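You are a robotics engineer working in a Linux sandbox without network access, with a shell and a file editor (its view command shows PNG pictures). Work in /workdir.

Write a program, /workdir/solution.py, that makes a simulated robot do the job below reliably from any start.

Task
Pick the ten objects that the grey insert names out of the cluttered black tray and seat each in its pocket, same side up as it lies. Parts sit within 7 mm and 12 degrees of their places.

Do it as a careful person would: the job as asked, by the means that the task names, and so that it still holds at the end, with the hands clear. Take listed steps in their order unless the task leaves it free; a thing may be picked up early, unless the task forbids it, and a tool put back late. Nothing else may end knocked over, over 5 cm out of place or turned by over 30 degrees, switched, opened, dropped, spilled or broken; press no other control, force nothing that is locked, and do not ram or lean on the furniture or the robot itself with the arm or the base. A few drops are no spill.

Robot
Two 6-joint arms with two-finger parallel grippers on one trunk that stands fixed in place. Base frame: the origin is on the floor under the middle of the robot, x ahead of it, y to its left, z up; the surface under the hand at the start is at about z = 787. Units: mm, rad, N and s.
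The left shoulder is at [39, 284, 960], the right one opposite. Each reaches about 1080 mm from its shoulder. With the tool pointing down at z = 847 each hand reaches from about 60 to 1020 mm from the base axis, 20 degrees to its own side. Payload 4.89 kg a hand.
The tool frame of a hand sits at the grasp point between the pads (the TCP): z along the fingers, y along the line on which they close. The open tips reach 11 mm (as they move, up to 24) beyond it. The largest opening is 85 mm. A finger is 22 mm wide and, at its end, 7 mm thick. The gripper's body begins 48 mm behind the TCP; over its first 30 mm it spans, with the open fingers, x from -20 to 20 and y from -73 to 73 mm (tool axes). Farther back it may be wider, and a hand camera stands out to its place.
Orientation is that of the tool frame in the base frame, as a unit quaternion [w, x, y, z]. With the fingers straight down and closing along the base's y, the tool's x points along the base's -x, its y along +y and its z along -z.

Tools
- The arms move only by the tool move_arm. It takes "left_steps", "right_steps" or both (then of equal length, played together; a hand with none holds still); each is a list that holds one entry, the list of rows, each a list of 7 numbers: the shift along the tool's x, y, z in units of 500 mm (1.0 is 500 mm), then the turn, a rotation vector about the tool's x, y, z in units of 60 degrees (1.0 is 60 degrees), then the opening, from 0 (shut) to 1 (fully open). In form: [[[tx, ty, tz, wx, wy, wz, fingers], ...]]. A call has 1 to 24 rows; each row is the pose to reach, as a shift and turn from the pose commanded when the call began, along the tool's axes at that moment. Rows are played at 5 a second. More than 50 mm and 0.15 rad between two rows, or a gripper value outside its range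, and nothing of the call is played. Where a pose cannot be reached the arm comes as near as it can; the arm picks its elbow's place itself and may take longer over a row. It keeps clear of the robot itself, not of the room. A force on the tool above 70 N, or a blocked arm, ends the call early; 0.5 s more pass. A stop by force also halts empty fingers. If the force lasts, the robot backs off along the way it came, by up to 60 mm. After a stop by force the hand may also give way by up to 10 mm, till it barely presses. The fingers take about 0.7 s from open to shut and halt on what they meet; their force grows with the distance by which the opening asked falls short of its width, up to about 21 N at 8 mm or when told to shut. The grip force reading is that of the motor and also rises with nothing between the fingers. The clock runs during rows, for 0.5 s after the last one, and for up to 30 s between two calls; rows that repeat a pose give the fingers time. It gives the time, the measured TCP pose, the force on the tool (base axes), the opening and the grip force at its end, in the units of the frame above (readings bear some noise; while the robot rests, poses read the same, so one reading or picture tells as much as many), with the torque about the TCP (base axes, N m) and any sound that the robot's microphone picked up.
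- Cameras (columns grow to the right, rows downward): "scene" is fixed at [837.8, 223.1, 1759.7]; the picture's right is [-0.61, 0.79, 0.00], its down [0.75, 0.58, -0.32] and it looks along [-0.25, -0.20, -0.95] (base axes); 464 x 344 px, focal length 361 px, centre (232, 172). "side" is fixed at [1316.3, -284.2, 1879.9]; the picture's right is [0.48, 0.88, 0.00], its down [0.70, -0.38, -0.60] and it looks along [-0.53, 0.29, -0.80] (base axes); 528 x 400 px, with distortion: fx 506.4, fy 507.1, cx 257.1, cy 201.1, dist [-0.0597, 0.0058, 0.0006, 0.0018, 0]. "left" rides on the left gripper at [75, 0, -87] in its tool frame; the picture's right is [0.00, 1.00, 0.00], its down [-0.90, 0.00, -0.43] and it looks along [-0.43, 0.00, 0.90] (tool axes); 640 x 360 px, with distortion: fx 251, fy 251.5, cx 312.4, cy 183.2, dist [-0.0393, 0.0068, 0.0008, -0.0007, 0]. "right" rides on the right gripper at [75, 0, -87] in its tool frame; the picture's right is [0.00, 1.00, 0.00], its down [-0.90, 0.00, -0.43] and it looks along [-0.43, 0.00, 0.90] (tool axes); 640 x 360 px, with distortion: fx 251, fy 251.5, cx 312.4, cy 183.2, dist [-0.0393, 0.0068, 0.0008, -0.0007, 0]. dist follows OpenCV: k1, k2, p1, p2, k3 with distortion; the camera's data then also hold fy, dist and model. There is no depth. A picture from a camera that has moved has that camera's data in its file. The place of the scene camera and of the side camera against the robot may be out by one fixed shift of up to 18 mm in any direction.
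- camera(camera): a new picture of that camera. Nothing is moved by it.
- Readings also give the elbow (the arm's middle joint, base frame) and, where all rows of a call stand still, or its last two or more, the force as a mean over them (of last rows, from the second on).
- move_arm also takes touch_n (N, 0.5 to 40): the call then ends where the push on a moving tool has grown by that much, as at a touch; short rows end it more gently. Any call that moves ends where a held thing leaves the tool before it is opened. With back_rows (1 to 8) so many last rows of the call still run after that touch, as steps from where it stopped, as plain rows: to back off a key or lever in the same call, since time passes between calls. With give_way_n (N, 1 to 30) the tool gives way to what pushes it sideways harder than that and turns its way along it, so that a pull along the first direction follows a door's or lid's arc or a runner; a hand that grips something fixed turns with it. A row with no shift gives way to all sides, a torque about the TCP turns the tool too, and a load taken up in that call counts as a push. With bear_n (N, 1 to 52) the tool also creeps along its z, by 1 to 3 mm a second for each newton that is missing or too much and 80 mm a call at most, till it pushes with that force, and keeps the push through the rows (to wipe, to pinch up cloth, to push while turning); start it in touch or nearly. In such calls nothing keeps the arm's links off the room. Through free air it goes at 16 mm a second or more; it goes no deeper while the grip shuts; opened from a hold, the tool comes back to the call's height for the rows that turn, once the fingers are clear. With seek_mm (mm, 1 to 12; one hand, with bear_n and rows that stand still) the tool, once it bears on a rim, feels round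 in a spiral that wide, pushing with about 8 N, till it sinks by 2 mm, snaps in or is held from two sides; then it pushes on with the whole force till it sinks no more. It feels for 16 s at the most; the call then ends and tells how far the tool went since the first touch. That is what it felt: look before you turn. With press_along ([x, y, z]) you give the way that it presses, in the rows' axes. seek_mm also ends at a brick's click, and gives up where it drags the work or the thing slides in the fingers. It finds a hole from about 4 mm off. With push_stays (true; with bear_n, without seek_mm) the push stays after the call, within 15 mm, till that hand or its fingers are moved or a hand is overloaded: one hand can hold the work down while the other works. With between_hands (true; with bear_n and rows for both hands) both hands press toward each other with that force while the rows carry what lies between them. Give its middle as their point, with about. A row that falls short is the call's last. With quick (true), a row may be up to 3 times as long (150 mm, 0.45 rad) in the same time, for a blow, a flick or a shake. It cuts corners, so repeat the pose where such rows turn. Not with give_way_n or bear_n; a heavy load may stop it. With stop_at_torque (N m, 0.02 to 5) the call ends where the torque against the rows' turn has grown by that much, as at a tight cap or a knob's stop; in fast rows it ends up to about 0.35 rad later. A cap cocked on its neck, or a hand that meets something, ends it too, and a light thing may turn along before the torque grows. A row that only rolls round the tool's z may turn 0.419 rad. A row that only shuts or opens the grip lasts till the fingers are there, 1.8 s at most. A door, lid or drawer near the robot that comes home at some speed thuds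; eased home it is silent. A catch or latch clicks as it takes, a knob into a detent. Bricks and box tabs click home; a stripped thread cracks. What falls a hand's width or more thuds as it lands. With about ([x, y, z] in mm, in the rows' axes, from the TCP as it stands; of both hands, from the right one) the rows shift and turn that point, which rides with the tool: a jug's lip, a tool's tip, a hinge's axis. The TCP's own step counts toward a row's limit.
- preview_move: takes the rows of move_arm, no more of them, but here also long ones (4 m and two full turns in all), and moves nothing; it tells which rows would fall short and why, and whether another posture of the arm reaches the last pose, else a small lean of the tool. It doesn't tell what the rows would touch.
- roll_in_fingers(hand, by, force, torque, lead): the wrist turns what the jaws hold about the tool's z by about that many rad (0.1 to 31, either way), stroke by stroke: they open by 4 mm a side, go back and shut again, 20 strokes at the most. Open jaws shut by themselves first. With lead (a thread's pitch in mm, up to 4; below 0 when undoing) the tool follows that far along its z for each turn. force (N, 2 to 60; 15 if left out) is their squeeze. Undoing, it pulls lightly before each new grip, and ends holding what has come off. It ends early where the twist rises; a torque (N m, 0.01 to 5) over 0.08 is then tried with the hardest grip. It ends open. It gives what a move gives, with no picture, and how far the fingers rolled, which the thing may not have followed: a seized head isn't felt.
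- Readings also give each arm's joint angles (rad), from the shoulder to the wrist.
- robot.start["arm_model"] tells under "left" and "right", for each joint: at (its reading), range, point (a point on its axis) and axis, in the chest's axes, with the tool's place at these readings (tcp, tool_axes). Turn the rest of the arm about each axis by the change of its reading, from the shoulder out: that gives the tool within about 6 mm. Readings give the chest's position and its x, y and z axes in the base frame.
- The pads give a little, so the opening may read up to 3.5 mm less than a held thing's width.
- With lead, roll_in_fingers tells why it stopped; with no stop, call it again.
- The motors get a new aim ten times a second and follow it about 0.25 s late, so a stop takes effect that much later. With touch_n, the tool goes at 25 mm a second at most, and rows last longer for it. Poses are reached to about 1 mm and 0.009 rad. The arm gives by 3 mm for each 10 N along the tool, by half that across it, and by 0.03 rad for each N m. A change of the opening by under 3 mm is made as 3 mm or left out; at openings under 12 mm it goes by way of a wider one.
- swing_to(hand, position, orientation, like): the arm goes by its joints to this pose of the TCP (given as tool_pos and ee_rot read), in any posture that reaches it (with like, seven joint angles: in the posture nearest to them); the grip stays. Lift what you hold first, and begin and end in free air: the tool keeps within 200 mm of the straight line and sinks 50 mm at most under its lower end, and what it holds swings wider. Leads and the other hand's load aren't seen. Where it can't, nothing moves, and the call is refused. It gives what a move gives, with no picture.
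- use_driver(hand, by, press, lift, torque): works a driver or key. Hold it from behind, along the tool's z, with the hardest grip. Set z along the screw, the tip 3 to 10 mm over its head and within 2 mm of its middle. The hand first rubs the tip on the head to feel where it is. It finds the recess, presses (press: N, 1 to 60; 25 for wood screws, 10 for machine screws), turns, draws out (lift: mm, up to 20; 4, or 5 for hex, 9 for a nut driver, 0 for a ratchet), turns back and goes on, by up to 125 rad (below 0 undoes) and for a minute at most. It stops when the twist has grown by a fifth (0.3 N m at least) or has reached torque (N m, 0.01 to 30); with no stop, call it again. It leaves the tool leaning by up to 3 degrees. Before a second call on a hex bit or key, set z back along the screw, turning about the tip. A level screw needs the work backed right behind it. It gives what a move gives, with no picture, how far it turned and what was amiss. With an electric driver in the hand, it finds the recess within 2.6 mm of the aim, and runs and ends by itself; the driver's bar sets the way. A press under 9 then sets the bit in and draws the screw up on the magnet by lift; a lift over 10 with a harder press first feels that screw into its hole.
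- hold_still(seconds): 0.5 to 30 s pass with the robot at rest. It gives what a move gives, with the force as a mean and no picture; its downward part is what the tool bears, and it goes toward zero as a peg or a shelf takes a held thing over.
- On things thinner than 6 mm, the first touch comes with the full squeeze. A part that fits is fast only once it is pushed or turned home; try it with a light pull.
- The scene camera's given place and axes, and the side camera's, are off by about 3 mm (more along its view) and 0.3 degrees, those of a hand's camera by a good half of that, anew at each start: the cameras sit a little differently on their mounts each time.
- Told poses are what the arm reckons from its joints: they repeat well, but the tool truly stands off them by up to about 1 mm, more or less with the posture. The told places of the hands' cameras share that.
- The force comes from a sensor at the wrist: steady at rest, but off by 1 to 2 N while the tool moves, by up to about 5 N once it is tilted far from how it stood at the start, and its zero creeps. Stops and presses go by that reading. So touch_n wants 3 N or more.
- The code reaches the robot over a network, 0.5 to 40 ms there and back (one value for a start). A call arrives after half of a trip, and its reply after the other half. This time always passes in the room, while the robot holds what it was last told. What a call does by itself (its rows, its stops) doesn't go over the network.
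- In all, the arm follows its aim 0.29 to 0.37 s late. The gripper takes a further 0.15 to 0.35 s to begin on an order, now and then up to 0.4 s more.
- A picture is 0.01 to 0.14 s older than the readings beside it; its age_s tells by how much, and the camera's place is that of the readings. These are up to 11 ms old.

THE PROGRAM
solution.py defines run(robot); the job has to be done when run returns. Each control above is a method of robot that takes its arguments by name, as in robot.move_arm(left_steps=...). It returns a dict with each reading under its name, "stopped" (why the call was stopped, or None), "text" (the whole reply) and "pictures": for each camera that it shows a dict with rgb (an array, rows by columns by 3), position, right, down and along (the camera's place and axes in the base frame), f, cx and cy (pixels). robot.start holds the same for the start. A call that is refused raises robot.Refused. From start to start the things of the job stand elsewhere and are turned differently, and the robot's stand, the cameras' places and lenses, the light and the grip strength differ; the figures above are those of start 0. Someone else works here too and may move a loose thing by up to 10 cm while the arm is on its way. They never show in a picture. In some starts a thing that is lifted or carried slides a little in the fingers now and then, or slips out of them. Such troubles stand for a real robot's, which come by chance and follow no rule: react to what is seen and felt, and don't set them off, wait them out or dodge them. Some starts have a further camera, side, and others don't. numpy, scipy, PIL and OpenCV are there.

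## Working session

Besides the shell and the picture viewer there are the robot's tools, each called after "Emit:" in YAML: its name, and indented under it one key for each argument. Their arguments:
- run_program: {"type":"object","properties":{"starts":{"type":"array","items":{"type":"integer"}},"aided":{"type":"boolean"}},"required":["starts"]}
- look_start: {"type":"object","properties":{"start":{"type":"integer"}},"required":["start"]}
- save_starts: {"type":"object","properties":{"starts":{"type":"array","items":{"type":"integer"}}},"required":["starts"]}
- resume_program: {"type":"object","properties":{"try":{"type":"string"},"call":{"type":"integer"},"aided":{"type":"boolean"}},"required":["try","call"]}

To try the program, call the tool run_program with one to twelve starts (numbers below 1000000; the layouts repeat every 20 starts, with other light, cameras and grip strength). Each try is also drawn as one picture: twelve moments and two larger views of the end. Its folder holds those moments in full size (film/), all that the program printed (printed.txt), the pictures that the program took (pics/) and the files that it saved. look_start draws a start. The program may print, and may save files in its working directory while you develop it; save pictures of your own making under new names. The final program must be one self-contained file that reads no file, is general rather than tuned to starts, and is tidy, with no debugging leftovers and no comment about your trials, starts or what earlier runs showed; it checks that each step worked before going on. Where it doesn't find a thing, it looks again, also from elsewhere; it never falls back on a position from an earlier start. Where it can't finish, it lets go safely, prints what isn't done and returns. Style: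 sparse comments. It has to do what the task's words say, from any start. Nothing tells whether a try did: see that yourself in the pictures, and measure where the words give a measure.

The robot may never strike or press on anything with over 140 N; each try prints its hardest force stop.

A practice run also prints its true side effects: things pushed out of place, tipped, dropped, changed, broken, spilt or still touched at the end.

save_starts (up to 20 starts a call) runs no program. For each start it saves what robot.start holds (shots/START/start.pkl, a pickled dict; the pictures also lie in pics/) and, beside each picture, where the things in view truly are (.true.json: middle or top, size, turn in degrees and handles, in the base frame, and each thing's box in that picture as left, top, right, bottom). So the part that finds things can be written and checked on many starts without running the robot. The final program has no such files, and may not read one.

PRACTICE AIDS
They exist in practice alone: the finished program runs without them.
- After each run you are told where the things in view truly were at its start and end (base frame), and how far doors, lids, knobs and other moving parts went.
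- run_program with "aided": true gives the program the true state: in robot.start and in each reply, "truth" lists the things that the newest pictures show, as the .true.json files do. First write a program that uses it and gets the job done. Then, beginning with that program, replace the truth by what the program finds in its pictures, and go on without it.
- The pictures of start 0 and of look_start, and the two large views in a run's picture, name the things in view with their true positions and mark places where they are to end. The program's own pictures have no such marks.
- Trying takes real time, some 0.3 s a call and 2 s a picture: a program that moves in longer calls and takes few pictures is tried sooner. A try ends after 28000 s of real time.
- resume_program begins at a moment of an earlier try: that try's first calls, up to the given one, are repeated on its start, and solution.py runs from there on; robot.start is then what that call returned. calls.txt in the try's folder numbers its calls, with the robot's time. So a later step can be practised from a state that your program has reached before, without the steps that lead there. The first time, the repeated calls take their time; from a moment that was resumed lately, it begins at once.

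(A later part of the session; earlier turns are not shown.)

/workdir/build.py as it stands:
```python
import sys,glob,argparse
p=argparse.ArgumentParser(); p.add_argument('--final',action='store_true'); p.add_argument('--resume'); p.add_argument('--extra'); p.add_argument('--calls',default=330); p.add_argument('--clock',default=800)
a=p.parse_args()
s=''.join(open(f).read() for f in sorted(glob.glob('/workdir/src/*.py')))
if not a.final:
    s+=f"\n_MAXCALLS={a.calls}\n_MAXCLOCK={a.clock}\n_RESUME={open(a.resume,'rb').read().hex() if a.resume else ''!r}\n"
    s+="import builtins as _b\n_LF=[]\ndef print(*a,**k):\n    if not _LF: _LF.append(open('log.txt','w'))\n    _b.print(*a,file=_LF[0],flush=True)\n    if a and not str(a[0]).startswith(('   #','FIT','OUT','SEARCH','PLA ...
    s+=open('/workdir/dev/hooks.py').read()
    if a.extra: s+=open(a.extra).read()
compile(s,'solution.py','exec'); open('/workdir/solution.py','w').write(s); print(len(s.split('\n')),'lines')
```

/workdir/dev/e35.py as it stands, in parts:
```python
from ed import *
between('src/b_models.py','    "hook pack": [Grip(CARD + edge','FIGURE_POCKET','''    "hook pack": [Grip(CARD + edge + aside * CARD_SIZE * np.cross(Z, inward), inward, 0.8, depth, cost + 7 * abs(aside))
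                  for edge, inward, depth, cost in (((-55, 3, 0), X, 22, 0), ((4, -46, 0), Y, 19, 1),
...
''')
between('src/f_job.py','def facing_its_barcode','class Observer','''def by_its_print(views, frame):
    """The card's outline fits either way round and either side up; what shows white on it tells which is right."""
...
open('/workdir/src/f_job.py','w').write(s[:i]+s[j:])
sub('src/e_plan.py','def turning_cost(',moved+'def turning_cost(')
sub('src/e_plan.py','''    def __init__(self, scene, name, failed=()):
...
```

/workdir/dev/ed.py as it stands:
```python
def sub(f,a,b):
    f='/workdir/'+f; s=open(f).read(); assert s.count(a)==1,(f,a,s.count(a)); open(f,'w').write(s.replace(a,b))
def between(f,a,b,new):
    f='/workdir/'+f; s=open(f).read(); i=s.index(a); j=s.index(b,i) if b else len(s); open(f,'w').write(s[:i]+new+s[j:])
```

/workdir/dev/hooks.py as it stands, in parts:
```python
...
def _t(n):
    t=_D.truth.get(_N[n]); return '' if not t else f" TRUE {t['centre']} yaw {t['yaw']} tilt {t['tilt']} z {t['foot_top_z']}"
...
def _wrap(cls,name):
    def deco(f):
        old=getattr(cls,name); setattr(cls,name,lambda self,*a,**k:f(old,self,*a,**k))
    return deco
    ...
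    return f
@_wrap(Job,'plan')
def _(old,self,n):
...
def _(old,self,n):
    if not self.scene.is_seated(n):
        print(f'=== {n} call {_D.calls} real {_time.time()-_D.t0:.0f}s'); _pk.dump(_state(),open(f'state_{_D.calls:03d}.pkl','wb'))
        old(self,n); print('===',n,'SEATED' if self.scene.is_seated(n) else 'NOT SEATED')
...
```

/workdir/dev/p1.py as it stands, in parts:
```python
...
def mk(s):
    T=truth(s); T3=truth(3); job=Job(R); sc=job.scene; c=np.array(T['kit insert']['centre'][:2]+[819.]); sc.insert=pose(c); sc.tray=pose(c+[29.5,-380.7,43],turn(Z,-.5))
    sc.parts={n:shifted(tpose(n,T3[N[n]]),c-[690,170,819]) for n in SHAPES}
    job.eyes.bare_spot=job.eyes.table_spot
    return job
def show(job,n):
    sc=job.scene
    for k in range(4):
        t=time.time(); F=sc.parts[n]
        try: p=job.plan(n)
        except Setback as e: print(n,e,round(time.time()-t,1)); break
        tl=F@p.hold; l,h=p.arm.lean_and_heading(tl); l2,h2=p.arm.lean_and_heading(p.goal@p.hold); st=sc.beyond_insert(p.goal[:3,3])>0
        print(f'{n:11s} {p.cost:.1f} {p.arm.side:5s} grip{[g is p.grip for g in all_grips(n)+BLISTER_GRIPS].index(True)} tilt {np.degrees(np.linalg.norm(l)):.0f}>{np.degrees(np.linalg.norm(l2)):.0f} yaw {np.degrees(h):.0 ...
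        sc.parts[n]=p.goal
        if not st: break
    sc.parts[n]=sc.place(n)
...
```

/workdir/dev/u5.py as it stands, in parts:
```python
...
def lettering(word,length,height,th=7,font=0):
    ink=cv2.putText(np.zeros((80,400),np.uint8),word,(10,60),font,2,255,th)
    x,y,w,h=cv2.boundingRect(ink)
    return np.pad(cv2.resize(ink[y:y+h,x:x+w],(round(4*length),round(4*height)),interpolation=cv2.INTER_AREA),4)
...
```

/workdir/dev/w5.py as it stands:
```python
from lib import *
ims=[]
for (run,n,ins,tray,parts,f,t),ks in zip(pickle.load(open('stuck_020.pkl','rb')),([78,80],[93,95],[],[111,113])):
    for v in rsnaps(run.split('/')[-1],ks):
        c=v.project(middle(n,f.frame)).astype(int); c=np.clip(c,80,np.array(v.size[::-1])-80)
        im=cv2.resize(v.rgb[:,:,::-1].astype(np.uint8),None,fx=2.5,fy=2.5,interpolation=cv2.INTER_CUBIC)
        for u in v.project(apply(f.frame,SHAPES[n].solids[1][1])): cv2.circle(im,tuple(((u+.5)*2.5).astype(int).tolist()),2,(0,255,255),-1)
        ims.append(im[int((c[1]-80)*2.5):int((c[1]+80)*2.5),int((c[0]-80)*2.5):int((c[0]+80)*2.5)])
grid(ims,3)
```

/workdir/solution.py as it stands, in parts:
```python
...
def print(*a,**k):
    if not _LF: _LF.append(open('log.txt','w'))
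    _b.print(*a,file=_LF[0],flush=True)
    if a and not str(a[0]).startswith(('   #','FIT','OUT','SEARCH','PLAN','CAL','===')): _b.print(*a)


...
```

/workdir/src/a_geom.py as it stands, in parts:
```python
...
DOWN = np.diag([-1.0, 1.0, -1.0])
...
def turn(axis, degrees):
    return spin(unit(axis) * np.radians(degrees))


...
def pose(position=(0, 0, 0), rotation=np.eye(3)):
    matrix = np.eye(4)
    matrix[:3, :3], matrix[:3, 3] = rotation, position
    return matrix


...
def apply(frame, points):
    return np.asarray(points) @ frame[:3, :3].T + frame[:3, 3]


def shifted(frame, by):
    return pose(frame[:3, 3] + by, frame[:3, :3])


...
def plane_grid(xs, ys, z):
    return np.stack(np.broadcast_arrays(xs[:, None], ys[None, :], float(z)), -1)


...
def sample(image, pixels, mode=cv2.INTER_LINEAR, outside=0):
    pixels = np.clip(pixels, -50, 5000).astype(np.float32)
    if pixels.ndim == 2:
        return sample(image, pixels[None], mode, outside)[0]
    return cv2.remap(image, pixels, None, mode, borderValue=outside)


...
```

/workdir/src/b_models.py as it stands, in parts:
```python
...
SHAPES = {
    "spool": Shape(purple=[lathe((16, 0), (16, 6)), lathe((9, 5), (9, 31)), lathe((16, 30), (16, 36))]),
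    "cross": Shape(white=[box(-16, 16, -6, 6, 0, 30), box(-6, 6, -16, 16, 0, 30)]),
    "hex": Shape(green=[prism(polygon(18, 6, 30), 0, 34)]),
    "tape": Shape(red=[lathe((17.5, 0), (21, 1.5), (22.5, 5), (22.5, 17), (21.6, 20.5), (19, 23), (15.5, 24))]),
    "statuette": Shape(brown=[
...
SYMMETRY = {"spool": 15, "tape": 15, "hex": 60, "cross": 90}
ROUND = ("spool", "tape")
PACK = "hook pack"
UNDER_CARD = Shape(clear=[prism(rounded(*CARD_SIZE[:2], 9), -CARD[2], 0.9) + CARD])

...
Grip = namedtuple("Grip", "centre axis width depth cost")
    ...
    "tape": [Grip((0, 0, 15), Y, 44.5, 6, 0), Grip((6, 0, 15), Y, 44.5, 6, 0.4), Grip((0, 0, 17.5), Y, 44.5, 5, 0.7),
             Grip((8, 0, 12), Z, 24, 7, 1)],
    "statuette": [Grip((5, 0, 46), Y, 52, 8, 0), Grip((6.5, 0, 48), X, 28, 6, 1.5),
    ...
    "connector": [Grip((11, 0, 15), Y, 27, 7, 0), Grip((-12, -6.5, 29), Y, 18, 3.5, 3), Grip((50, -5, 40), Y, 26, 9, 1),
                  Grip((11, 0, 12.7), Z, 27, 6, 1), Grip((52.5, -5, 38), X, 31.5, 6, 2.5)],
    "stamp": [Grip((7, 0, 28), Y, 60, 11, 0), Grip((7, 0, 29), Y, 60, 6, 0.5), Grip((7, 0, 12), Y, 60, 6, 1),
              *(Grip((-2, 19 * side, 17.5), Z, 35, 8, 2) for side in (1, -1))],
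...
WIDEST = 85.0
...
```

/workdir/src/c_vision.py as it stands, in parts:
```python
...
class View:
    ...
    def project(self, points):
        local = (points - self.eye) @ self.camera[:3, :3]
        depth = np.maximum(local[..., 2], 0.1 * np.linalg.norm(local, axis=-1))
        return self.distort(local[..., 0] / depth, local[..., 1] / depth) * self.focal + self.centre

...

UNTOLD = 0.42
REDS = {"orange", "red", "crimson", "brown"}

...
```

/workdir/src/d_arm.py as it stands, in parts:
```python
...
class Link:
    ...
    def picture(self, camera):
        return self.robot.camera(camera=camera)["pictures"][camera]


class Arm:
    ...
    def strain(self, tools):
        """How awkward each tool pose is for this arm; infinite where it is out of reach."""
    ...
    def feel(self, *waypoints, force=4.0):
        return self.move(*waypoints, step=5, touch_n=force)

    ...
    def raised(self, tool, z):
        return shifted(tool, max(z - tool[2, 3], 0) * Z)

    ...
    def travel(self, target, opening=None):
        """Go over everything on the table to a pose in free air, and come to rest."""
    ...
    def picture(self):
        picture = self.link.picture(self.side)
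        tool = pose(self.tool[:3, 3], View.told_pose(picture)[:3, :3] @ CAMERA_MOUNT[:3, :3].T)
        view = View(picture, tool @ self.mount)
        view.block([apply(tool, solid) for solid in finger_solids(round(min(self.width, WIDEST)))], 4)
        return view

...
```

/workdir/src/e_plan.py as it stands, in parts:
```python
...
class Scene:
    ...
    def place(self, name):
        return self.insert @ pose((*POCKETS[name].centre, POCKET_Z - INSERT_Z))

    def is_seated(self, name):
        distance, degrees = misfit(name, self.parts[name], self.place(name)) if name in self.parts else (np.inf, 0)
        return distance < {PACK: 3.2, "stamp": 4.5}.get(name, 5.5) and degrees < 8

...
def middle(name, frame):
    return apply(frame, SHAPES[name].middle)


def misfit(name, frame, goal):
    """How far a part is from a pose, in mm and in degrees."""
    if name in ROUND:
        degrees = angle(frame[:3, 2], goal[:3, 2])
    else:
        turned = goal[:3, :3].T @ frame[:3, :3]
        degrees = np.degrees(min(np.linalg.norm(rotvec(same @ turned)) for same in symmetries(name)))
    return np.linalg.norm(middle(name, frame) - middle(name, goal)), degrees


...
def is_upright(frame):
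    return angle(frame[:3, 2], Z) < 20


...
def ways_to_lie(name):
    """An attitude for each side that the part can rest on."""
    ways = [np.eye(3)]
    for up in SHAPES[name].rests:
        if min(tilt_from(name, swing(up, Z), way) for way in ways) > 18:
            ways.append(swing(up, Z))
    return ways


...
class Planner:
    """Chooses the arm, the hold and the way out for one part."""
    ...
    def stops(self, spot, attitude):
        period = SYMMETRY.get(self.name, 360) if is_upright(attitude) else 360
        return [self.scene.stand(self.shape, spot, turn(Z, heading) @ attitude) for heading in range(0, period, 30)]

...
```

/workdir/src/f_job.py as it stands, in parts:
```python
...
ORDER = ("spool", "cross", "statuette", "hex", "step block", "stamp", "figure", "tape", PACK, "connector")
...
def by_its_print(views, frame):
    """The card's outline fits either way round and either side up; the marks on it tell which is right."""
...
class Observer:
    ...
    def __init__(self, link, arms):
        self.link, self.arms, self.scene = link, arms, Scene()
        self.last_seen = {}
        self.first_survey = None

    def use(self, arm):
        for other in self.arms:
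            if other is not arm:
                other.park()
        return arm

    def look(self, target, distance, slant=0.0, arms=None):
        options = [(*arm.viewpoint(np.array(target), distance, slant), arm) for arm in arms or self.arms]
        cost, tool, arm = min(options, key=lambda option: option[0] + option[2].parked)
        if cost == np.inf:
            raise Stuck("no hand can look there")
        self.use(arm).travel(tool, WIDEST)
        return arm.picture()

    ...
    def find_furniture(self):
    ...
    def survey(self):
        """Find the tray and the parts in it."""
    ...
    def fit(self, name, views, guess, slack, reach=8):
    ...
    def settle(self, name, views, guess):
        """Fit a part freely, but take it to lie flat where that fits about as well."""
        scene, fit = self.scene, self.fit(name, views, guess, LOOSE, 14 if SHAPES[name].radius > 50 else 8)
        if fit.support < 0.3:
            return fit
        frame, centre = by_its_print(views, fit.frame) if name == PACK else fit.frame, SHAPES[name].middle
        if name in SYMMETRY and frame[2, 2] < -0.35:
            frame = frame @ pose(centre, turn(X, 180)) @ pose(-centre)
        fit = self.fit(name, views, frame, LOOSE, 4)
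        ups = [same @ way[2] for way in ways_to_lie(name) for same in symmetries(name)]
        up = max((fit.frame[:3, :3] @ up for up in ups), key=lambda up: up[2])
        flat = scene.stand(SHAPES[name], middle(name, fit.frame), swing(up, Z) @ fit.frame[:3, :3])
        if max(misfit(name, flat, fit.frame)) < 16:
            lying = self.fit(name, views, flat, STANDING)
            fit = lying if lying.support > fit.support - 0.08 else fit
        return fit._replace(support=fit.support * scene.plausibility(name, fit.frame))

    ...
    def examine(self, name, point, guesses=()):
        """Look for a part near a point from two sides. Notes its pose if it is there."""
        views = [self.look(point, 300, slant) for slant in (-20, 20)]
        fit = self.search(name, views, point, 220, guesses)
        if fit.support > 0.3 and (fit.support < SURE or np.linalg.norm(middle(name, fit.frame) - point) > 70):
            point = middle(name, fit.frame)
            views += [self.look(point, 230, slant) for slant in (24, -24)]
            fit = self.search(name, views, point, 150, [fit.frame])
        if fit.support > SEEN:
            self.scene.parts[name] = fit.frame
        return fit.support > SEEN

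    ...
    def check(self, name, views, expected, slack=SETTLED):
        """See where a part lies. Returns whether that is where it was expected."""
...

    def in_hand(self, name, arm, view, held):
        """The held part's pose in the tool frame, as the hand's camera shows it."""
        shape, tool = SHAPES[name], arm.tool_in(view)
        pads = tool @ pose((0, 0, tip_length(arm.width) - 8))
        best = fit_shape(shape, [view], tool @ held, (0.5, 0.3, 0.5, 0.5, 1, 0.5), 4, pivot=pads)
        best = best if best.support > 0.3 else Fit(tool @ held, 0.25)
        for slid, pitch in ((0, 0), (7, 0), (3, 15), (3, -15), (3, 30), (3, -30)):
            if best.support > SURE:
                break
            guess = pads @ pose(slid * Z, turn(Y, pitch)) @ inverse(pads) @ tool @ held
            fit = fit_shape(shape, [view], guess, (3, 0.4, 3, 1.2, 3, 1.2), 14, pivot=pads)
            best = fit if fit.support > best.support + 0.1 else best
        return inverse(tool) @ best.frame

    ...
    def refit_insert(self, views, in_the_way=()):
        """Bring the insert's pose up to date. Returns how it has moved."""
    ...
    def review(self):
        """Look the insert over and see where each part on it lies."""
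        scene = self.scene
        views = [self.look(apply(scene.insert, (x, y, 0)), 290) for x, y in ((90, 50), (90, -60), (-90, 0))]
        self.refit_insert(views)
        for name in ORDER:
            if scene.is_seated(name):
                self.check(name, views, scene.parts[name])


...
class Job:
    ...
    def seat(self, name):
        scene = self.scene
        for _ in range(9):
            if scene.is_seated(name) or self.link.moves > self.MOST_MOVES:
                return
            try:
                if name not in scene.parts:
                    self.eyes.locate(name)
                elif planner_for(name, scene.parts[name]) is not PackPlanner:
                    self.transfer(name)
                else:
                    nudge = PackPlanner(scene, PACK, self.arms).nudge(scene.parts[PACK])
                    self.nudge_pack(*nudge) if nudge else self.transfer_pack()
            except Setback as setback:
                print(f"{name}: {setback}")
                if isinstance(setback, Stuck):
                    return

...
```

```bash
cd /workdir/dev; python - <<'EOF'
from ed import *
sub('src/b_models.py','Grip((52.5, -5, 38), X, 31.5, 6, 2.5)','Grip((52.5, -5, 38), X, 31.5, 9, 2.5)')
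sub('src/b_models.py','''             Grip((8, 0, 12), Z, 24, 7, 1)],''','''             Grip((8, 0, 12), Z, 24, 7, 1), Grip((0, 0, 6.5), Y, 44.5, 5, 1.5)],''')
sub('src/b_models.py','Grip((7, 0, 12), Y, 60, 6, 1),','Grip((7, 0, 7), Y, 60, 6, 1),')
sub('src/b_models.py','''PACK = "hook pack"
''','''TWO_FACED = (*SYMMETRY, "stamp")
PACK = "hook pack"
''')
sub('src/c_vision.py','''UNTOLD = 0.42
''','''def lettering(word, size):
    ink = cv2.putText(np.zeros((80, 400), np.uint8), word, (10, 60), cv2.FONT_HERSHEY_DUPLEX, 2, 255, 6)
    x, y, width, height = cv2.boundingRect(ink)
    return np.pad(cv2.resize(ink[y:y + height, x:x + width], size, interpolation=cv2.INTER_AREA), 4)


# Dark marks, drawn at 4 pixels a mm, and their planes on the parts: the tape's button and the stamp's die.
Mark = namedtuple("Mark", "plane drawing")
BUTTON = Mark(pose(24 * Z), cv2.circle(np.zeros((80, 80), np.uint8), (40, 40), 31, 255, 3))
DIE = Mark(pose((-23, 0, 18), turn(Y, 90)), lettering("PICKED", (103, 21)))


def likeness(view, frame, mark):
    """How well the picture shows a mark of a part, give or take 3 mm."""
    cells = plane_grid(*((np.arange(count + 24) - count / 2 - 12) / 4 for count in mark.drawing.shape), 0)
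    seen = np.log(20 + sample(view.rgb[..., 0], view.project(apply(frame @ mark.plane, cells))))
    seen, drawn = (ndimage.gaussian_filter(image, 1.5) - ndimage.gaussian_filter(image, 4)
                   for image in (seen, -np.float32(mark.drawing)))
    return cv2.matchTemplate(seen, drawn, cv2.TM_CCOEFF_NORMED).max()


UNTOLD = 0.42
''')
sub('src/e_plan.py','''def misfit(name''','''def turned_over(name, frame):
    return frame @ pose(SHAPES[name].middle, turn(X, 180)) @ pose(-SHAPES[name].middle)


def misfit(name''')
sub('src/f_job.py','''        frame, centre = by_its_print(views, fit.frame) if name == PACK else fit.frame, SHAPES[name].middle
        if name in SYMMETRY and frame[2, 2] < -0.35:
            frame = frame @ pose(centre, turn(X, 180)) @ pose(-centre)
''','''        frame = by_its_print(views, fit.frame) if name == PACK else fit.frame
        if name in TWO_FACED and frame[2, 2] < -0.35 and guess[2, 2] > -0.9:
            frame = turned_over(name, frame)
''')
sub('src/f_job.py','''        self.last_seen = {}
''','''        self.last_seen, self.maybe_over = {}, set()
''')
sub('src/f_job.py','''        views = [self.look(point, 300, slant) for slant in (-20, 20)]
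''','''        self.maybe_over.add(name)
        views = [self.look(point, 300, slant) for slant in (-20, 20)]
''')
sub('src/f_job.py','''    def in_hand(self''','''    def look_into_stamp(self, frame):
        tool = frame @ pose((-31, 0, 62), turn(Y, -27) @ DOWN)
        arm = self.use(min(self.arms, key=lambda one: one.strain(tool) + one.parked))
        arm.travel(arm.raised(tool, arm.TRAVEL_Z), WIDEST)
        arm.feel(tool)
        return arm.picture()

    def check_side(self, name):
        """The tape and the stamp look much the same either side up. After a fall, their marks have to tell."""
        frame = self.scene.parts[name]
        upright = max(frame, turned_over(name, frame), key=lambda twin: twin[2, 2])
        if name == "tape" and is_upright(upright):
            views = [self.look(middle(name, frame), 200, slant) for slant in (-15, 15)]
            is_over = max(likeness(view, upright, BUTTON) for view in views) < 0.33
        elif name == "stamp" and self.scene.is_seated(name):
            view = self.look_into_stamp(frame)
            is_over = likeness(view, turned_over(name, upright), DIE) > likeness(view, upright, DIE) + 0.05
        else:
            return
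        self.scene.parts[name] = turned_over(name, upright) if is_over else upright
        if not is_over:
            self.maybe_over.remove(name)

    def in_hand(self''')
sub('src/f_job.py','''        views = [self.look(apply(scene.insert, (x, y, 0)), 290) for x, y in ((90, 50), (90, -60), (-90, 0))]
        self.refit_insert(views)
        for name in ORDER:
            if scene.is_seated(name):
                self.check(name, views, scene.parts[name])
''','''        views = [self.look(apply(scene.insert, (x, y, 0)), 290) for x, y in ((-90, 90), (90, 50), (90, -60), (-90, -40))]
        self.refit_insert(views)
        for name in ORDER:
            if scene.is_seated(name) and self.check(name, views, scene.parts[name]) and not scene.is_seated(name):
                self.examine(name, middle(name, scene.parts[name]), [scene.parts[name]])
''')
sub('src/f_job.py','''        for _ in range(9):
            if scene.is_seated(name) or self.link.moves > self.MOST_MOVES:
                return
            try:
                if name not in scene.parts:
''','''        for _ in range(9):
            try:
                if name in scene.parts and name in self.eyes.maybe_over:
                    self.eyes.check_side(name)
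                if scene.is_seated(name) or self.link.moves > self.MOST_MOVES:
                    return
                if name not in scene.parts:
''')
EOF
cat > p7.py <<'EOF'
from p1 import *
for s in map(int,sys.argv[1:]):
    for n,where in (('stamp','pocket'),('tape','pocket'),('tape','tray'),('tape','insert'),('tape','table')):
      for late in ((0,1) if where=='pocket' else (0,)):
        job=mk(s); sc=job.scene
        for m in ORDER[:(10 if late else ORDER.index(n))]: 
            if m!=n: sc.parts[m]=sc.place(m)
        F={'pocket':sc.place(n),'tray':shifted(sc.parts[n],(-60,30,0)),'insert':sc.insert@pose((-35,20,0)),'table':pose((450,50,787))}[where]
        sc.parts[n]=turned_over(n,F); print('--',s,n,where,late); show(job,n)
EOF
sed -i 's/for k in range(4):/for k in range(6):/' p1.py; timeout 550 python p7.py 2 3 | cut -c1-130
```

```text
(no output)
```

```bash
cd /workdir/dev; (timeout 100 python -u p7.py 2 2>&1 | cut -c1-130 | tail -20); echo rc $?
```

```text
-- 2 stamp pocket 0
stamp       13.7 left  grip2 tilt 16>12 yaw 0>-0 op 75 side [0. 0.] gnd 6.1 4.3s STAGE up [-0.1  0.  -1. ]
stamp       11.1 right grip2 tilt 42>44 yaw -0>90 op 75 side [0. 0.] gnd 19.4 2.9s STAGE up [-1.  0.  0.]
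stamp       4.8 left  grip0 tilt 56>34 yaw -90>0 op 75 side [0. 0.] gnd 23.2 1.4s 
-- 2 stamp pocket 1
stamp       13.7 left  grip2 tilt 16>12 yaw 0>-0 op 75 side [0. 0.] gnd 6.1 2.8s STAGE up [-0.1  0.  -1. ]
stamp       11.1 right grip2 tilt 42>44 yaw -0>90 op 75 side [0. 0.] gnd 19.4 2.8s STAGE up [-1.  0.  0.]
stamp       4.8 left  grip0 tilt 56>34 yaw -90>0 op 75 side [0. 0.] gnd 23.2 1.5s 
-- 2 tape pocket 0
rc 0
```

```bash
cd /workdir/dev; python - <<'EOF'
from ed import *
sub('src/e_plan.py','period = SYMMETRY.get(self.name, 360) if is_upright(attitude) else 360','period = SYMMETRY.get(self.name, 360) if abs(attitude[2, 2]) > 0.95 else 360')
EOF
cat > p8.py <<'EOF'
from p1 import *
print([w[2].round(2) for w in ways_to_lie('tape')]); print([w[2].round(2) for w in ways_to_lie('stamp')])
old=Planner.plan
def plan(self,frame,grips,goals,limit):
    t=time.time(); p=old(self,frame,grips,goals,limit); print('  plan',frame[2,:3].round(1),len(goals),p and round(p.cost,1),round(time.time()-t,1),flush=True); return p
Planner.plan=plan
job=mk(2); sc=job.scene; n='tape'
for m in ORDER[:ORDER.index(n)]: sc.parts[m]=sc.place(m)
sc.parts[n]=turned_over(n,pose((450,50,787))); show(job,n)
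EOF
timeout 100 python -u p8.py 2>&1 | cut -c1-200 | head -50
```

```text
[array([0., 0., 1.]), array([ 0.,  0., -1.]), array([-0.79, -0.61,  0.  ]), array([-0.56, -0.73,  0.39])]
[array([0., 0., 1.]), array([-0.07,  0.  , -1.  ]), array([-0.,  1.,  0.]), array([-0., -1.,  0.]), array([-1.,  0.,  0.]), array([ 1., -0.,  0.])]
  plan [ 0.  0. -1.] 24 None 0.1
  plan [0. 0. 1.] 24 0.1 0.2
  plan [ 0.  0. -1.] 24 None 0.1
  plan [-0.6 -0.7  0.4] 48 3.6 0.3
  plan [-0.6 -0.7  0.4] 48 3.9 0.3
  plan [-0.6 -0.7  0.4] 48 3.9 0.2
  plan [-0.6 -0.7  0.4] 48 3.8 0.1
  plan [-0.6 -0.7  0.4] 48 3.8 0.1
  plan [-0.6 -0.7  0.4] 48 3.8 0.2
  plan [-0.6 -0.7  0.4] 48 3.8 0.1
  plan [-0.6 -0.7  0.4] 48 4.0 0.1
  plan [-0.6 -0.7  0.4] 48 3.8 0.2
  plan [-0.6 -0.7  0.4] 48 3.9 0.2
  plan [-0.6 -0.7  0.4] 48 3.7 0.2
  plan [-0.6 -0.7  0.4] 48 3.6 0.2
  plan [ 0.  0. -1.] 288 None 1.4
  plan [-0.8 -0.6  0. ] 336 5.3 0.7
  plan [-0.8 -0.6  0. ] 336 5.5 0.7
  plan [-0.8 -0.6  0. ] 336 5.5 0.6
  plan [-0.8 -0.6  0. ] 336 5.3 0.6
  plan [-0.8 -0.6  0. ] 336 5.3 0.6
  plan [-0.8 -0.6  0. ] 336 5.3 0.6
  plan [-0.8 -0.6  0. ] 336 5.3 0.6
  plan [-0.8 -0.6  0. ] 336 5.4 0.7
  plan [-0.8 -0.6  0. ] 336 5.4 0.6
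  plan [-0.8 -0.6  0. ] 336 5.3 0.7
  plan [-0.8 -0.6  0. ] 336 5.4 0.7
  plan [-0.8 -0.6  0. ] 336 5.3 0.7
  plan [ 0.  0. -1.] 288 12.0 2.3
  plan [ 0.  0. -1.] 624 12.0 3.0
  plan [ 0.  0. -1.] 24 None 0.1
  plan [0. 0. 1.] 24 0.1 0.1
  plan [ 0.  0. -1.] 24 None 0.1
  plan [-0.6 -0.7  0.4] 48 3.6 0.2
  plan [-0.6 -0.7  0.4] 48 3.9 0.3
  plan [-0.6 -0.7  0.4] 48 3.9 0.2
  plan [-0.6 -0.7  0.4] 48 3.8 0.1
  plan [-0.6 -0.7  0.4] 48 3.8 0.1
  plan [-0.6 -0.7  0.4] 48 3.8 0.1
  plan [-0.6 -0.7  0.4] 48 3.8 0.1
  plan [-0.6 -0.7  0.4] 48 4.0 0.1
  plan [-0.6 -0.7  0.4] 48 3.8 0.2
  plan [-0.6 -0.7  0.4] 48 3.9 0.2
  plan [-0.6 -0.7  0.4] 48 3.7 0.2
  plan [-0.6 -0.7  0.4] 48 3.6 0.2
  plan [ 0.  0. -1.] 288 None 1.4
  plan [-0.8 -0.6  0. ] 336 5.3 0.7
  plan [-0.8 -0.6  0. ] 336 5.5 0.7
```

```bash
cd /workdir/dev; cat > /tmp/w.py <<'EOF'
from lib import *
for n in SHAPES: print(n,[w[2].round(1).tolist() for w in ways_to_lie(n)])
EOF
cp /tmp/w.py w5.py; python w5.py > /tmp/w18.txt; python - <<'EOF'
from ed import *
sub('src/e_plan.py','for way in ways) > 18:','for way in ways) > 24:')
EOF
python w5.py > /tmp/w24.txt; diff /tmp/w18.txt /tmp/w24.txt; timeout 400 python -u p7.py 2 2>&1 | cut -c1-130 | tail -n +9
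```

```text
4c4
< tape [[0.0, 0.0, 1.0], [0.0, 0.0, -1.0], [-0.8, -0.6, 0.0], [-0.6, -0.7, 0.4]]
---
> tape [[0.0, 0.0, 1.0], [0.0, 0.0, -1.0], [-0.8, -0.6, 0.0]]
6c6
< step block [[0.0, 0.0, 1.0], [-0.0, 1.0, 0.0], [-0.0, -1.0, 0.0], [-0.4, -0.9, 0.0], [0.7, 0.0, -0.7], [0.0, -0.4, -0.9], [-1.0, 0.0, 0.0], [0.0, 0.0, -1.0]]
---
> step block [[0.0, 0.0, 1.0], [-0.0, 1.0, 0.0], [-0.0, -1.0, 0.0], [-0.4, -0.9, 0.0], [0.7, 0.0, -0.7], [0.0, -0.4, -0.9], [-1.0, 0.0, 0.0]]
8c8
< connector [[0.0, 0.0, 1.0], [0.0, 1.0, 0.0], [-0.0, -1.0, 0.1], [-0.0, 0.0, -1.0], [-1.0, 0.0, 0.0], [-0.9, 0.0, -0.4], [1.0, 0.1, 0.0]]
---
> connector [[0.0, 0.0, 1.0], [0.0, 1.0, 0.0], [-0.0, -1.0, 0.1], [-0.0, 0.0, -1.0], [-1.0, 0.0, 0.0], [1.0, 0.1, 0.0]]
-- 2 tape pocket 0
tape        14.9 left  grip4 tilt 0>0 yaw -15>-15 op 60 side [0. 0.] gnd 2.7 14.8s STAGE up [-0. -0. -1.]
tape        12.0 right grip4 tilt 50>41 yaw 30>35 op 60 side [0. 0.] gnd 7.9 19.2s STAGE up [ 0.8 -0.6  0. ]
tape        5.3 right grip0 tilt 50>40 yaw 34>30 op 60 side [0. 0.] gnd 7.3 1.2s STAGE up [0. 0. 1.]
tape        1.3 left  grip0 tilt 0>0 yaw -75>30 op 60 side [0. 0.] gnd 12.2 0.1s 
-- 2 tape pocket 1
tape        15.0 left  grip4 tilt 0>0 yaw -15>-15 op 60 side [0. 0.] gnd 2.7 33.1s STAGE up [-0. -0. -1.]
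tape        12.0 right grip4 tilt 50>41 yaw 30>35 op 60 side [0. 0.] gnd 7.9 46.6s STAGE up [ 0.8 -0.6  0. ]
tape        5.3 right grip0 tilt 50>40 yaw 34>30 op 60 side [0. 0.] gnd 7.3 1.1s STAGE up [0. 0. 1.]
tape        1.3 left  grip0 tilt 0>0 yaw -75>30 op 60 side [0. 0.] gnd 12.2 0.1s 
-- 2 tape tray 0
tape        13.0 right grip0 tilt 0>0 yaw 15>15 op 60 side [0. 0.] gnd 6.2 16.4s STAGE up [-0. -0. -1.]
tape        12.0 right grip4 tilt 50>41 yaw 30>35 op 60 side [0. 0.] gnd 7.9 14.4s STAGE up [ 0.8 -0.6  0. ]
tape        5.3 right grip0 tilt 50>40 yaw 34>30 op 60 side [0. 0.] gnd 7.3 0.7s STAGE up [0. 0. 1.]
tape        1.3 left  grip0 tilt 0>0 yaw -75>30 op 60 side [0. 0.] gnd 12.2 0.1s 
-- 2 tape insert 0
tape        12.8 left  grip4 tilt 50>41 yaw -90>-55 op 56 side [0. 0.] gnd 7.2 13.1s STAGE up [0.1 1.  0. ]
tape        5.3 left  grip0 tilt 50>40 yaw -49>-45 op 60 side [0. 0.] gnd 7.3 0.4s STAGE up [0. 0. 1.]
tape        0.7 left  grip0 tilt 0>0 yaw -0>-45 op 60 side [0. 0.] gnd 12.2 0.1s 
-- 2 tape table 0
tape        12.0 right grip4 tilt 50>41 yaw 30>35 op 60 side [0. 0.] gnd 7.9 14.1s STAGE up [ 0.8 -0.6  0. ]
tape        5.3 right grip0 tilt 50>40 yaw 34>30 op 60 side [0. 0.] gnd 7.3 0.7s STAGE up [0. 0. 1.]
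tape        1.3 left  grip0 tilt 0>0 yaw -75>30 op 60 side [0. 0.] gnd 12.2 0.1s 
```

```bash
cd /workdir/dev; cat > x8.py <<'EOF'
ORDER=("step block","stamp","figure","tape")
@_wrap(Job,'work')
def _(old,self):
    self.eyes.find_furniture(); self.eyes.survey()
    for n in ORDER:
        self.seat(n)
        if n in('stamp','tape') and self.scene.is_seated(n):
            self.scene.parts[n]=turned_over(n,self.scene.parts[n]); self.seat(n); print('FLIPPED',n,_t(n))
            self.eyes.maybe_over.add(n); self.seat(n); print('BACK',n,_t(n))
    self.eyes.review()
EOF
python - <<'EOF'
from ed import *
sub('dev/hooks.py',"""    if not self.scene.is_seated(n):
        print(f'=== {n} call""","""    if not self.scene.is_seated(n) or n in self.eyes.maybe_over:
        print(f'=== {n} call""")
sub('dev/hooks.py',"""@_wrap(Job,'plan')""","""_likeness=likeness
def likeness(v,F,m):
    r=_likeness(v,F,m); print(f"FIT mark {'die' if m is DIE else 'button'} v{v.n} up {F[2,2]:.0f} {r:.2f}"); return r
@_wrap(Job,'plan')""")
EOF
grep -l "hook pack.*tilt 1[5-8][0-9]" ../runs/0*/log.txt; cd ..; python build.py --extra dev/x8.py --calls 420 --clock 1500
```

```text
../runs/020_start100/log.txt
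../runs/020_start104/log.txt
2119 lines
```

Emit:
run_program:
  starts: [1002,1003,1005,1007,1012]
  aided: true

```text
start 1002: the program ran to its end; ended at 749 s after 314 calls; force stops 0; side effects: none; picture: runs/024_start1002/film.png
truly, at the start (base frame, mm): toy figure middle [788.0, -120.0, 824.0], turned -93.0 degrees; printed step block middle [767.0, -200.0, 840.0], turned -94.0 degrees; wall hook pack middle [890.0, -206.0, 821.0], turned -119.0 degrees; pipe connector middle [887.0, -275.0, 828.0], turned -90.0 degrees; self-inking stamp middle [761.0, -251.0, 821.0], turned 89.0 degrees; round tape measure middle [838.0, -164.0, 815.0], turned -90.0 degrees; hex prism middle [767.0, 31.0, 820.0], turned 0.0 degrees; spool middle [767.0, -32.0, 821.0], turned -90.0 degrees; cross block middle [726.0, 0.0, 818.0], turned -90.0 degrees; printed statuette middle [953.0, 39.0, 846.0], turned -90.0 degrees; square peg middle [630.0, 402.0, 822.0], turned -78.0 degrees; square peg middle [555.0, 406.0, 822.0], turned -84.0 degrees; square peg middle [480.0, 410.0, 822.0], turned -90.0 degrees; kit insert middle [890.0, 270.0, 809.0], turned -90.0 degrees; stamp grip middle [775.0, -252.0, 820.0], slid to -0.0 (shut 0.0, open 11.0); dish brush middle [901.0, -53.0, 841.0], turned -71.0 degrees
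truly, at the end (base frame, mm): toy figure middle [778.0, 198.0, 827.0], turned -90.0 degrees; printed step block middle [759.0, 311.0, 843.0], turned -90.0 degrees; wall hook pack middle [890.0, -206.0, 821.0], turned -119.0 degrees; pipe connector middle [887.0, -275.0, 828.0], turned -90.0 degrees; self-inking stamp middle [484.0, -81.0, 833.0], turned -158.0 degrees; round tape measure middle [894.0, 259.0, 818.0], turned -140.0 degrees; hex prism middle [767.0, 31.0, 820.0], turned 0.0 degrees; spool middle [767.0, -32.0, 821.0], turned -90.0 degrees; cross block middle [726.0, 0.0, 818.0], turned -90.0 degrees; printed statuette middle [953.0, 39.0, 846.0], turned -90.0 degrees; square peg middle [480.0, 410.0, 822.0], turned -90.0 degrees; square peg middle [555.0, 406.0, 822.0], turned -84.0 degrees; trial card middle [550.0, 700.0, 788.0], turned -93.0 degrees; square peg middle [630.0, 402.0, 822.0], turned -78.0 degrees; trial card middle [650.0, 700.0, 788.0], turned -86.0 degrees
truly, parts that move: stamp grip slides from 0 (shut) to 11 (open) mm: -0 at the start, -0 to 3 on the way, -0 at the end
stamp: the fingers did not get round it
stamp: it was not found
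FLIPPED stamp  TRUE [521.0, -98.0, 833.0] yaw 150.0 tilt 180 z [800.0, 866.0]
stamp: it was not found
BACK stamp  TRUE [521.0, -98.0, 833.0] yaw 150.0 tilt 180 z [800.0, 866.0]
tape: the fingers did not get round it
FLIPPED tape  TRUE [894.0, 259.0, 818.0] yaw -140.0 tilt 0 z [806.0, 830.0]
BACK tape  TRUE [894.0, 259.0, 818.0] yaw -140.0 tilt 0 z [806.0, 830.0]
Not seated: stamp
real 948s calls 314

start 1003: the program ran to its end; ended at 866 s after 347 calls; force stops 0; side effects: none; picture: runs/024_start1003/film.png
truly, at the start (base frame, mm): toy figure middle [588.0, -219.0, 824.0], turned -93.0 degrees; printed step block middle [567.0, -300.0, 840.0], turned -94.0 degrees; wall hook pack middle [690.0, -306.0, 821.0], turned -119.0 degrees; pipe connector middle [687.0, -375.0, 828.0], turned -90.0 degrees; self-inking stamp middle [561.0, -351.0, 821.0], turned 89.0 degrees; round tape measure middle [638.0, -264.0, 815.0], turned -90.0 degrees; hex prism middle [567.0, -69.0, 820.0], turned 0.0 degrees; spool middle [567.0, -132.0, 821.0], turned -90.0 degrees; cross block middle [526.0, -100.0, 818.0], turned -90.0 degrees; printed statuette middle [753.0, -61.0, 846.0], turned -90.0 degrees; stamp grip middle [576.0, -351.0, 820.0], slid to -0.0 (shut 0.0, open 11.0); kit insert middle [690.0, 170.0, 809.0], turned -90.0 degrees; picking tray middle [720.0, -214.0, 831.0], turned -90.0 degrees; dish brush middle [701.0, -153.0, 841.0], turned -71.0 degrees; square peg middle [430.0, 302.0, 822.0], turned -78.0 degrees; felt pad box middle [753.0, -181.0, 817.0], turned -71.0 degrees
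truly, at the end (base frame, mm): toy figure middle [578.0, 97.0, 827.0], turned -90.0 degrees; printed step block middle [560.0, 209.0, 843.0], turned -90.0 degrees; wall hook pack middle [690.0, -306.0, 821.0], turned -119.0 degrees; pipe connector middle [687.0, -375.0, 828.0], turned -90.0 degrees; self-inking stamp middle [296.0, -85.0, 833.0], turned -20.0 degrees; round tape measure middle [359.0, -1.0, 800.0], turned 69.0 degrees; hex prism middle [567.0, -69.0, 820.0], turned 0.0 degrees; spool middle [567.0, -132.0, 821.0], turned -90.0 degrees; cross block middle [526.0, -100.0, 818.0], turned -90.0 degrees; printed statuette middle [753.0, -61.0, 846.0], turned -90.0 degrees; trial card middle [350.0, 600.0, 788.0], turned -93.0 degrees; trial card middle [450.0, 600.0, 788.0], turned -86.0 degrees; aluminium sample tile middle [566.0, 537.0, 791.0], turned -89.0 degrees; felt sample tile middle [562.0, 459.0, 791.0], turned -84.0 degrees; acrylic sample tile middle [570.0, 615.0, 791.0], turned -94.0 degrees; square peg middle [355.0, 306.0, 822.0], turned -84.0 degrees
truly, parts that move: stamp grip slides from 0 (shut) to 11 (open) mm: -0 at the start, -0 to 5.5 on the way, -0 at the end
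stamp: it was not found
FLIPPED stamp  TRUE [300.0, -102.0, 833.0] yaw 0.0 tilt 180 z [800.0, 866.0]
stamp: it was not found
BACK stamp  TRUE [300.0, -102.0, 833.0] yaw 0.0 tilt 180 z [800.0, 866.0]
FLIPPED tape  TRUE [692.0, 162.0, 818.0] yaw 82.0 tilt 180 z [806.0, 830.0]
tape: the fingers did not get round it
tape: the fingers did not get round it
BACK tape  TRUE [359.0, -1.0, 800.0] yaw 69.0 tilt 180 z [787.0, 812.0]
Not seated: stamp, tape
real 1063s calls 347

start 1005: the program ran to its end; ended at 442 s after 189 calls; force stops 0; side effects: none; picture: runs/024_start1005/film.png
truly, at the start (base frame, mm): toy figure middle [795.0, -23.0, 824.0], turned -92.0 degrees; printed step block middle [774.0, -104.0, 840.0], turned -93.0 degrees; wall hook pack middle [898.0, -109.0, 821.0], turned -118.0 degrees; pipe connector middle [895.0, -177.0, 828.0], turned -90.0 degrees; self-inking stamp middle [769.0, -155.0, 821.0], turned 90.0 degrees; round tape measure middle [845.0, -67.0, 815.0], turned -89.0 degrees; hex prism middle [771.0, 127.0, 820.0], turned 1.0 degrees; spool middle [772.0, 64.0, 821.0], turned -89.0 degrees; cross block middle [731.0, 96.0, 818.0], turned -89.0 degrees; printed statuette middle [957.0, 137.0, 846.0], turned -89.0 degrees; square peg middle [630.0, 502.0, 822.0], turned -78.0 degrees; square peg middle [555.0, 506.0, 822.0], turned -84.0 degrees; square peg middle [480.0, 510.0, 822.0], turned -90.0 degrees; kit insert middle [890.0, 370.0, 809.0], turned -90.0 degrees; stamp grip middle [783.0, -155.0, 820.0], slid to -0.0 (shut 0.0, open 11.0)
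truly, at the end (base frame, mm): toy figure middle [779.0, 299.0, 827.0], turned -90.0 degrees; printed step block middle [759.0, 409.0, 843.0], turned -90.0 degrees; wall hook pack middle [898.0, -109.0, 821.0], turned -118.0 degrees; pipe connector middle [895.0, -177.0, 828.0], turned -90.0 degrees; self-inking stamp middle [921.0, 272.0, 824.0], turned 90.0 degrees; round tape measure middle [898.0, 363.0, 818.0], turned -70.0 degrees; hex prism middle [771.0, 127.0, 820.0], turned 1.0 degrees; spool middle [772.0, 64.0, 821.0], turned -89.0 degrees; cross block middle [731.0, 96.0, 818.0], turned -89.0 degrees; printed statuette middle [957.0, 137.0, 846.0], turned -89.0 degrees; square peg middle [480.0, 510.0, 822.0], turned -90.0 degrees; square peg middle [555.0, 506.0, 822.0], turned -84.0 degrees; square peg middle [630.0, 502.0, 822.0], turned -78.0 degrees; trial card middle [550.0, 800.0, 788.0], turned -93.0 degrees
truly, parts that move: stamp grip slides from 0 (shut) to 11 (open) mm: -0 at the start, -0 to -0 on the way, -0 at the end
stamp: stopped in row 3 (left hand): the held thing left the tool; the commanded pose is now the measured one
FLIPPED stamp  TRUE [921.0, 272.0, 824.0] yaw 90.0 tilt 92 z [805.0, 843.0]
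BACK stamp  TRUE [921.0, 272.0, 824.0] yaw 90.0 tilt 92 z [805.0, 843.0]
figure: stopped in row 6 (left hand): the held thing left the tool; the commanded pose is now the measured one
FLIPPED tape  TRUE [898.0, 363.0, 818.0] yaw -70.0 tilt 0 z [806.0, 830.0]
BACK tape  TRUE [898.0, 363.0, 818.0] yaw -70.0 tilt 0 z [806.0, 830.0]
All ten parts are seated.
real 561s calls 189

start 1007: the program ran to its end; ended at 752 s after 301 calls; force stops 0; side effects: none; picture: runs/024_start1007/film.png
truly, at the start (base frame, mm): toy figure middle [688.0, -220.0, 824.0], turned -93.0 degrees; printed step block middle [667.0, -300.0, 840.0], turned -94.0 degrees; wall hook pack middle [790.0, -306.0, 821.0], turned -119.0 degrees; pipe connector middle [787.0, -375.0, 828.0], turned -90.0 degrees; self-inking stamp middle [661.0, -351.0, 821.0], turned 89.0 degrees; round tape measure middle [738.0, -264.0, 815.0], turned -90.0 degrees; hex prism middle [667.0, -69.0, 820.0], turned 0.0 degrees; spool middle [667.0, -132.0, 821.0], turned -90.0 degrees; cross block middle [626.0, -100.0, 818.0], turned -90.0 degrees; printed statuette middle [853.0, -61.0, 846.0], turned -90.0 degrees; stamp grip middle [675.0, -352.0, 820.0], slid to -0.0 (shut 0.0, open 11.0); square peg middle [530.0, 302.0, 822.0], turned -78.0 degrees; square peg middle [455.0, 306.0, 822.0], turned -84.0 degrees; square peg middle [380.0, 310.0, 822.0], turned -90.0 degrees; kit insert middle [790.0, 170.0, 809.0], turned -90.0 degrees; picking tray middle [819.0, -214.0, 831.0], turned -90.0 degrees
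truly, at the end (base frame, mm): toy figure middle [677.0, 98.0, 827.0], turned -90.0 degrees; printed step block middle [659.0, 210.0, 843.0], turned -90.0 degrees; wall hook pack middle [790.0, -306.0, 821.0], turned -119.0 degrees; pipe connector middle [787.0, -375.0, 828.0], turned -90.0 degrees; self-inking stamp middle [339.0, -33.0, 805.0], turned 73.0 degrees; round tape measure middle [795.0, 164.0, 818.0], turned -68.0 degrees; hex prism middle [667.0, -69.0, 820.0], turned 0.0 degrees; spool middle [667.0, -132.0, 821.0], turned -90.0 degrees; cross block middle [626.0, -100.0, 818.0], turned -90.0 degrees; printed statuette middle [853.0, -61.0, 846.0], turned -90.0 degrees; trial card middle [450.0, 600.0, 788.0], turned -93.0 degrees; trial card middle [550.0, 600.0, 788.0], turned -86.0 degrees; square peg middle [380.0, 310.0, 822.0], turned -90.0 degrees; square peg middle [455.0, 306.0, 822.0], turned -84.0 degrees; square peg middle [530.0, 302.0, 822.0], turned -78.0 degrees; aluminium sample tile middle [666.0, 537.0, 791.0], turned -89.0 degrees
truly, parts that move: stamp grip slides from 0 (shut) to 11 (open) mm: -0 at the start, -0 to 1.2 on the way, -0 at the end
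stamp: it was not found
FLIPPED stamp  TRUE [447.0, -101.0, 833.0] yaw 0.0 tilt 180 z [800.0, 866.0]
stamp: it was not found
BACK stamp  TRUE [447.0, -101.0, 833.0] yaw 0.0 tilt 180 z [800.0, 866.0]
FLIPPED tape  TRUE [795.0, 164.0, 818.0] yaw -68.0 tilt 0 z [806.0, 830.0]
BACK tape  TRUE [795.0, 164.0, 818.0] yaw -68.0 tilt 0 z [806.0, 830.0]
Not seated: stamp
real 966s calls 301

start 1012: the program ran to its end; ended at 704 s after 285 calls; force stops 0; side effects: none; picture: runs/024_start1012/film.png
truly, at the start (base frame, mm): toy figure middle [638.0, -70.0, 824.0], turned -93.0 degrees; printed step block middle [617.0, -150.0, 840.0], turned -94.0 degrees; wall hook pack middle [740.0, -156.0, 821.0], turned -119.0 degrees; pipe connector middle [737.0, -225.0, 828.0], turned -90.0 degrees; self-inking stamp middle [611.0, -201.0, 821.0], turned 89.0 degrees; round tape measure middle [688.0, -114.0, 815.0], turned -90.0 degrees; hex prism middle [617.0, 81.0, 820.0], turned 0.0 degrees; spool middle [617.0, 18.0, 821.0], turned -90.0 degrees; cross block middle [576.0, 50.0, 818.0], turned -90.0 degrees; printed statuette middle [803.0, 89.0, 846.0], turned -90.0 degrees; stamp grip middle [625.0, -202.0, 820.0], slid to -0.0 (shut 0.0, open 11.0); square peg middle [480.0, 452.0, 822.0], turned -78.0 degrees; kit insert middle [740.0, 320.0, 809.0], turned -90.0 degrees; square peg middle [405.0, 456.0, 822.0], turned -84.0 degrees; picking tray middle [769.0, -64.0, 831.0], turned -90.0 degrees; printed ramp middle [888.0, -432.0, 815.0], turned -87.0 degrees
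truly, at the end (base frame, mm): 
truly, parts that move: stamp grip slides from 0 (shut) to 11 (open) mm: -0 at the start, -0 to 1.7 on the way, -0 at the end
stamp: it was not found
FLIPPED stamp  TRUE [356.0, -75.0, 833.0] yaw 0.0 tilt 180 z [800.0, 866.0]
stamp: it was not found
BACK stamp  TRUE [356.0, -75.0, 833.0] yaw 0.0 tilt 180 z [800.0, 866.0]
tape: it is not where it seemed to be
FLIPPED tape 
BACK tape 
Not seated: stamp
real 921s calls 285
```

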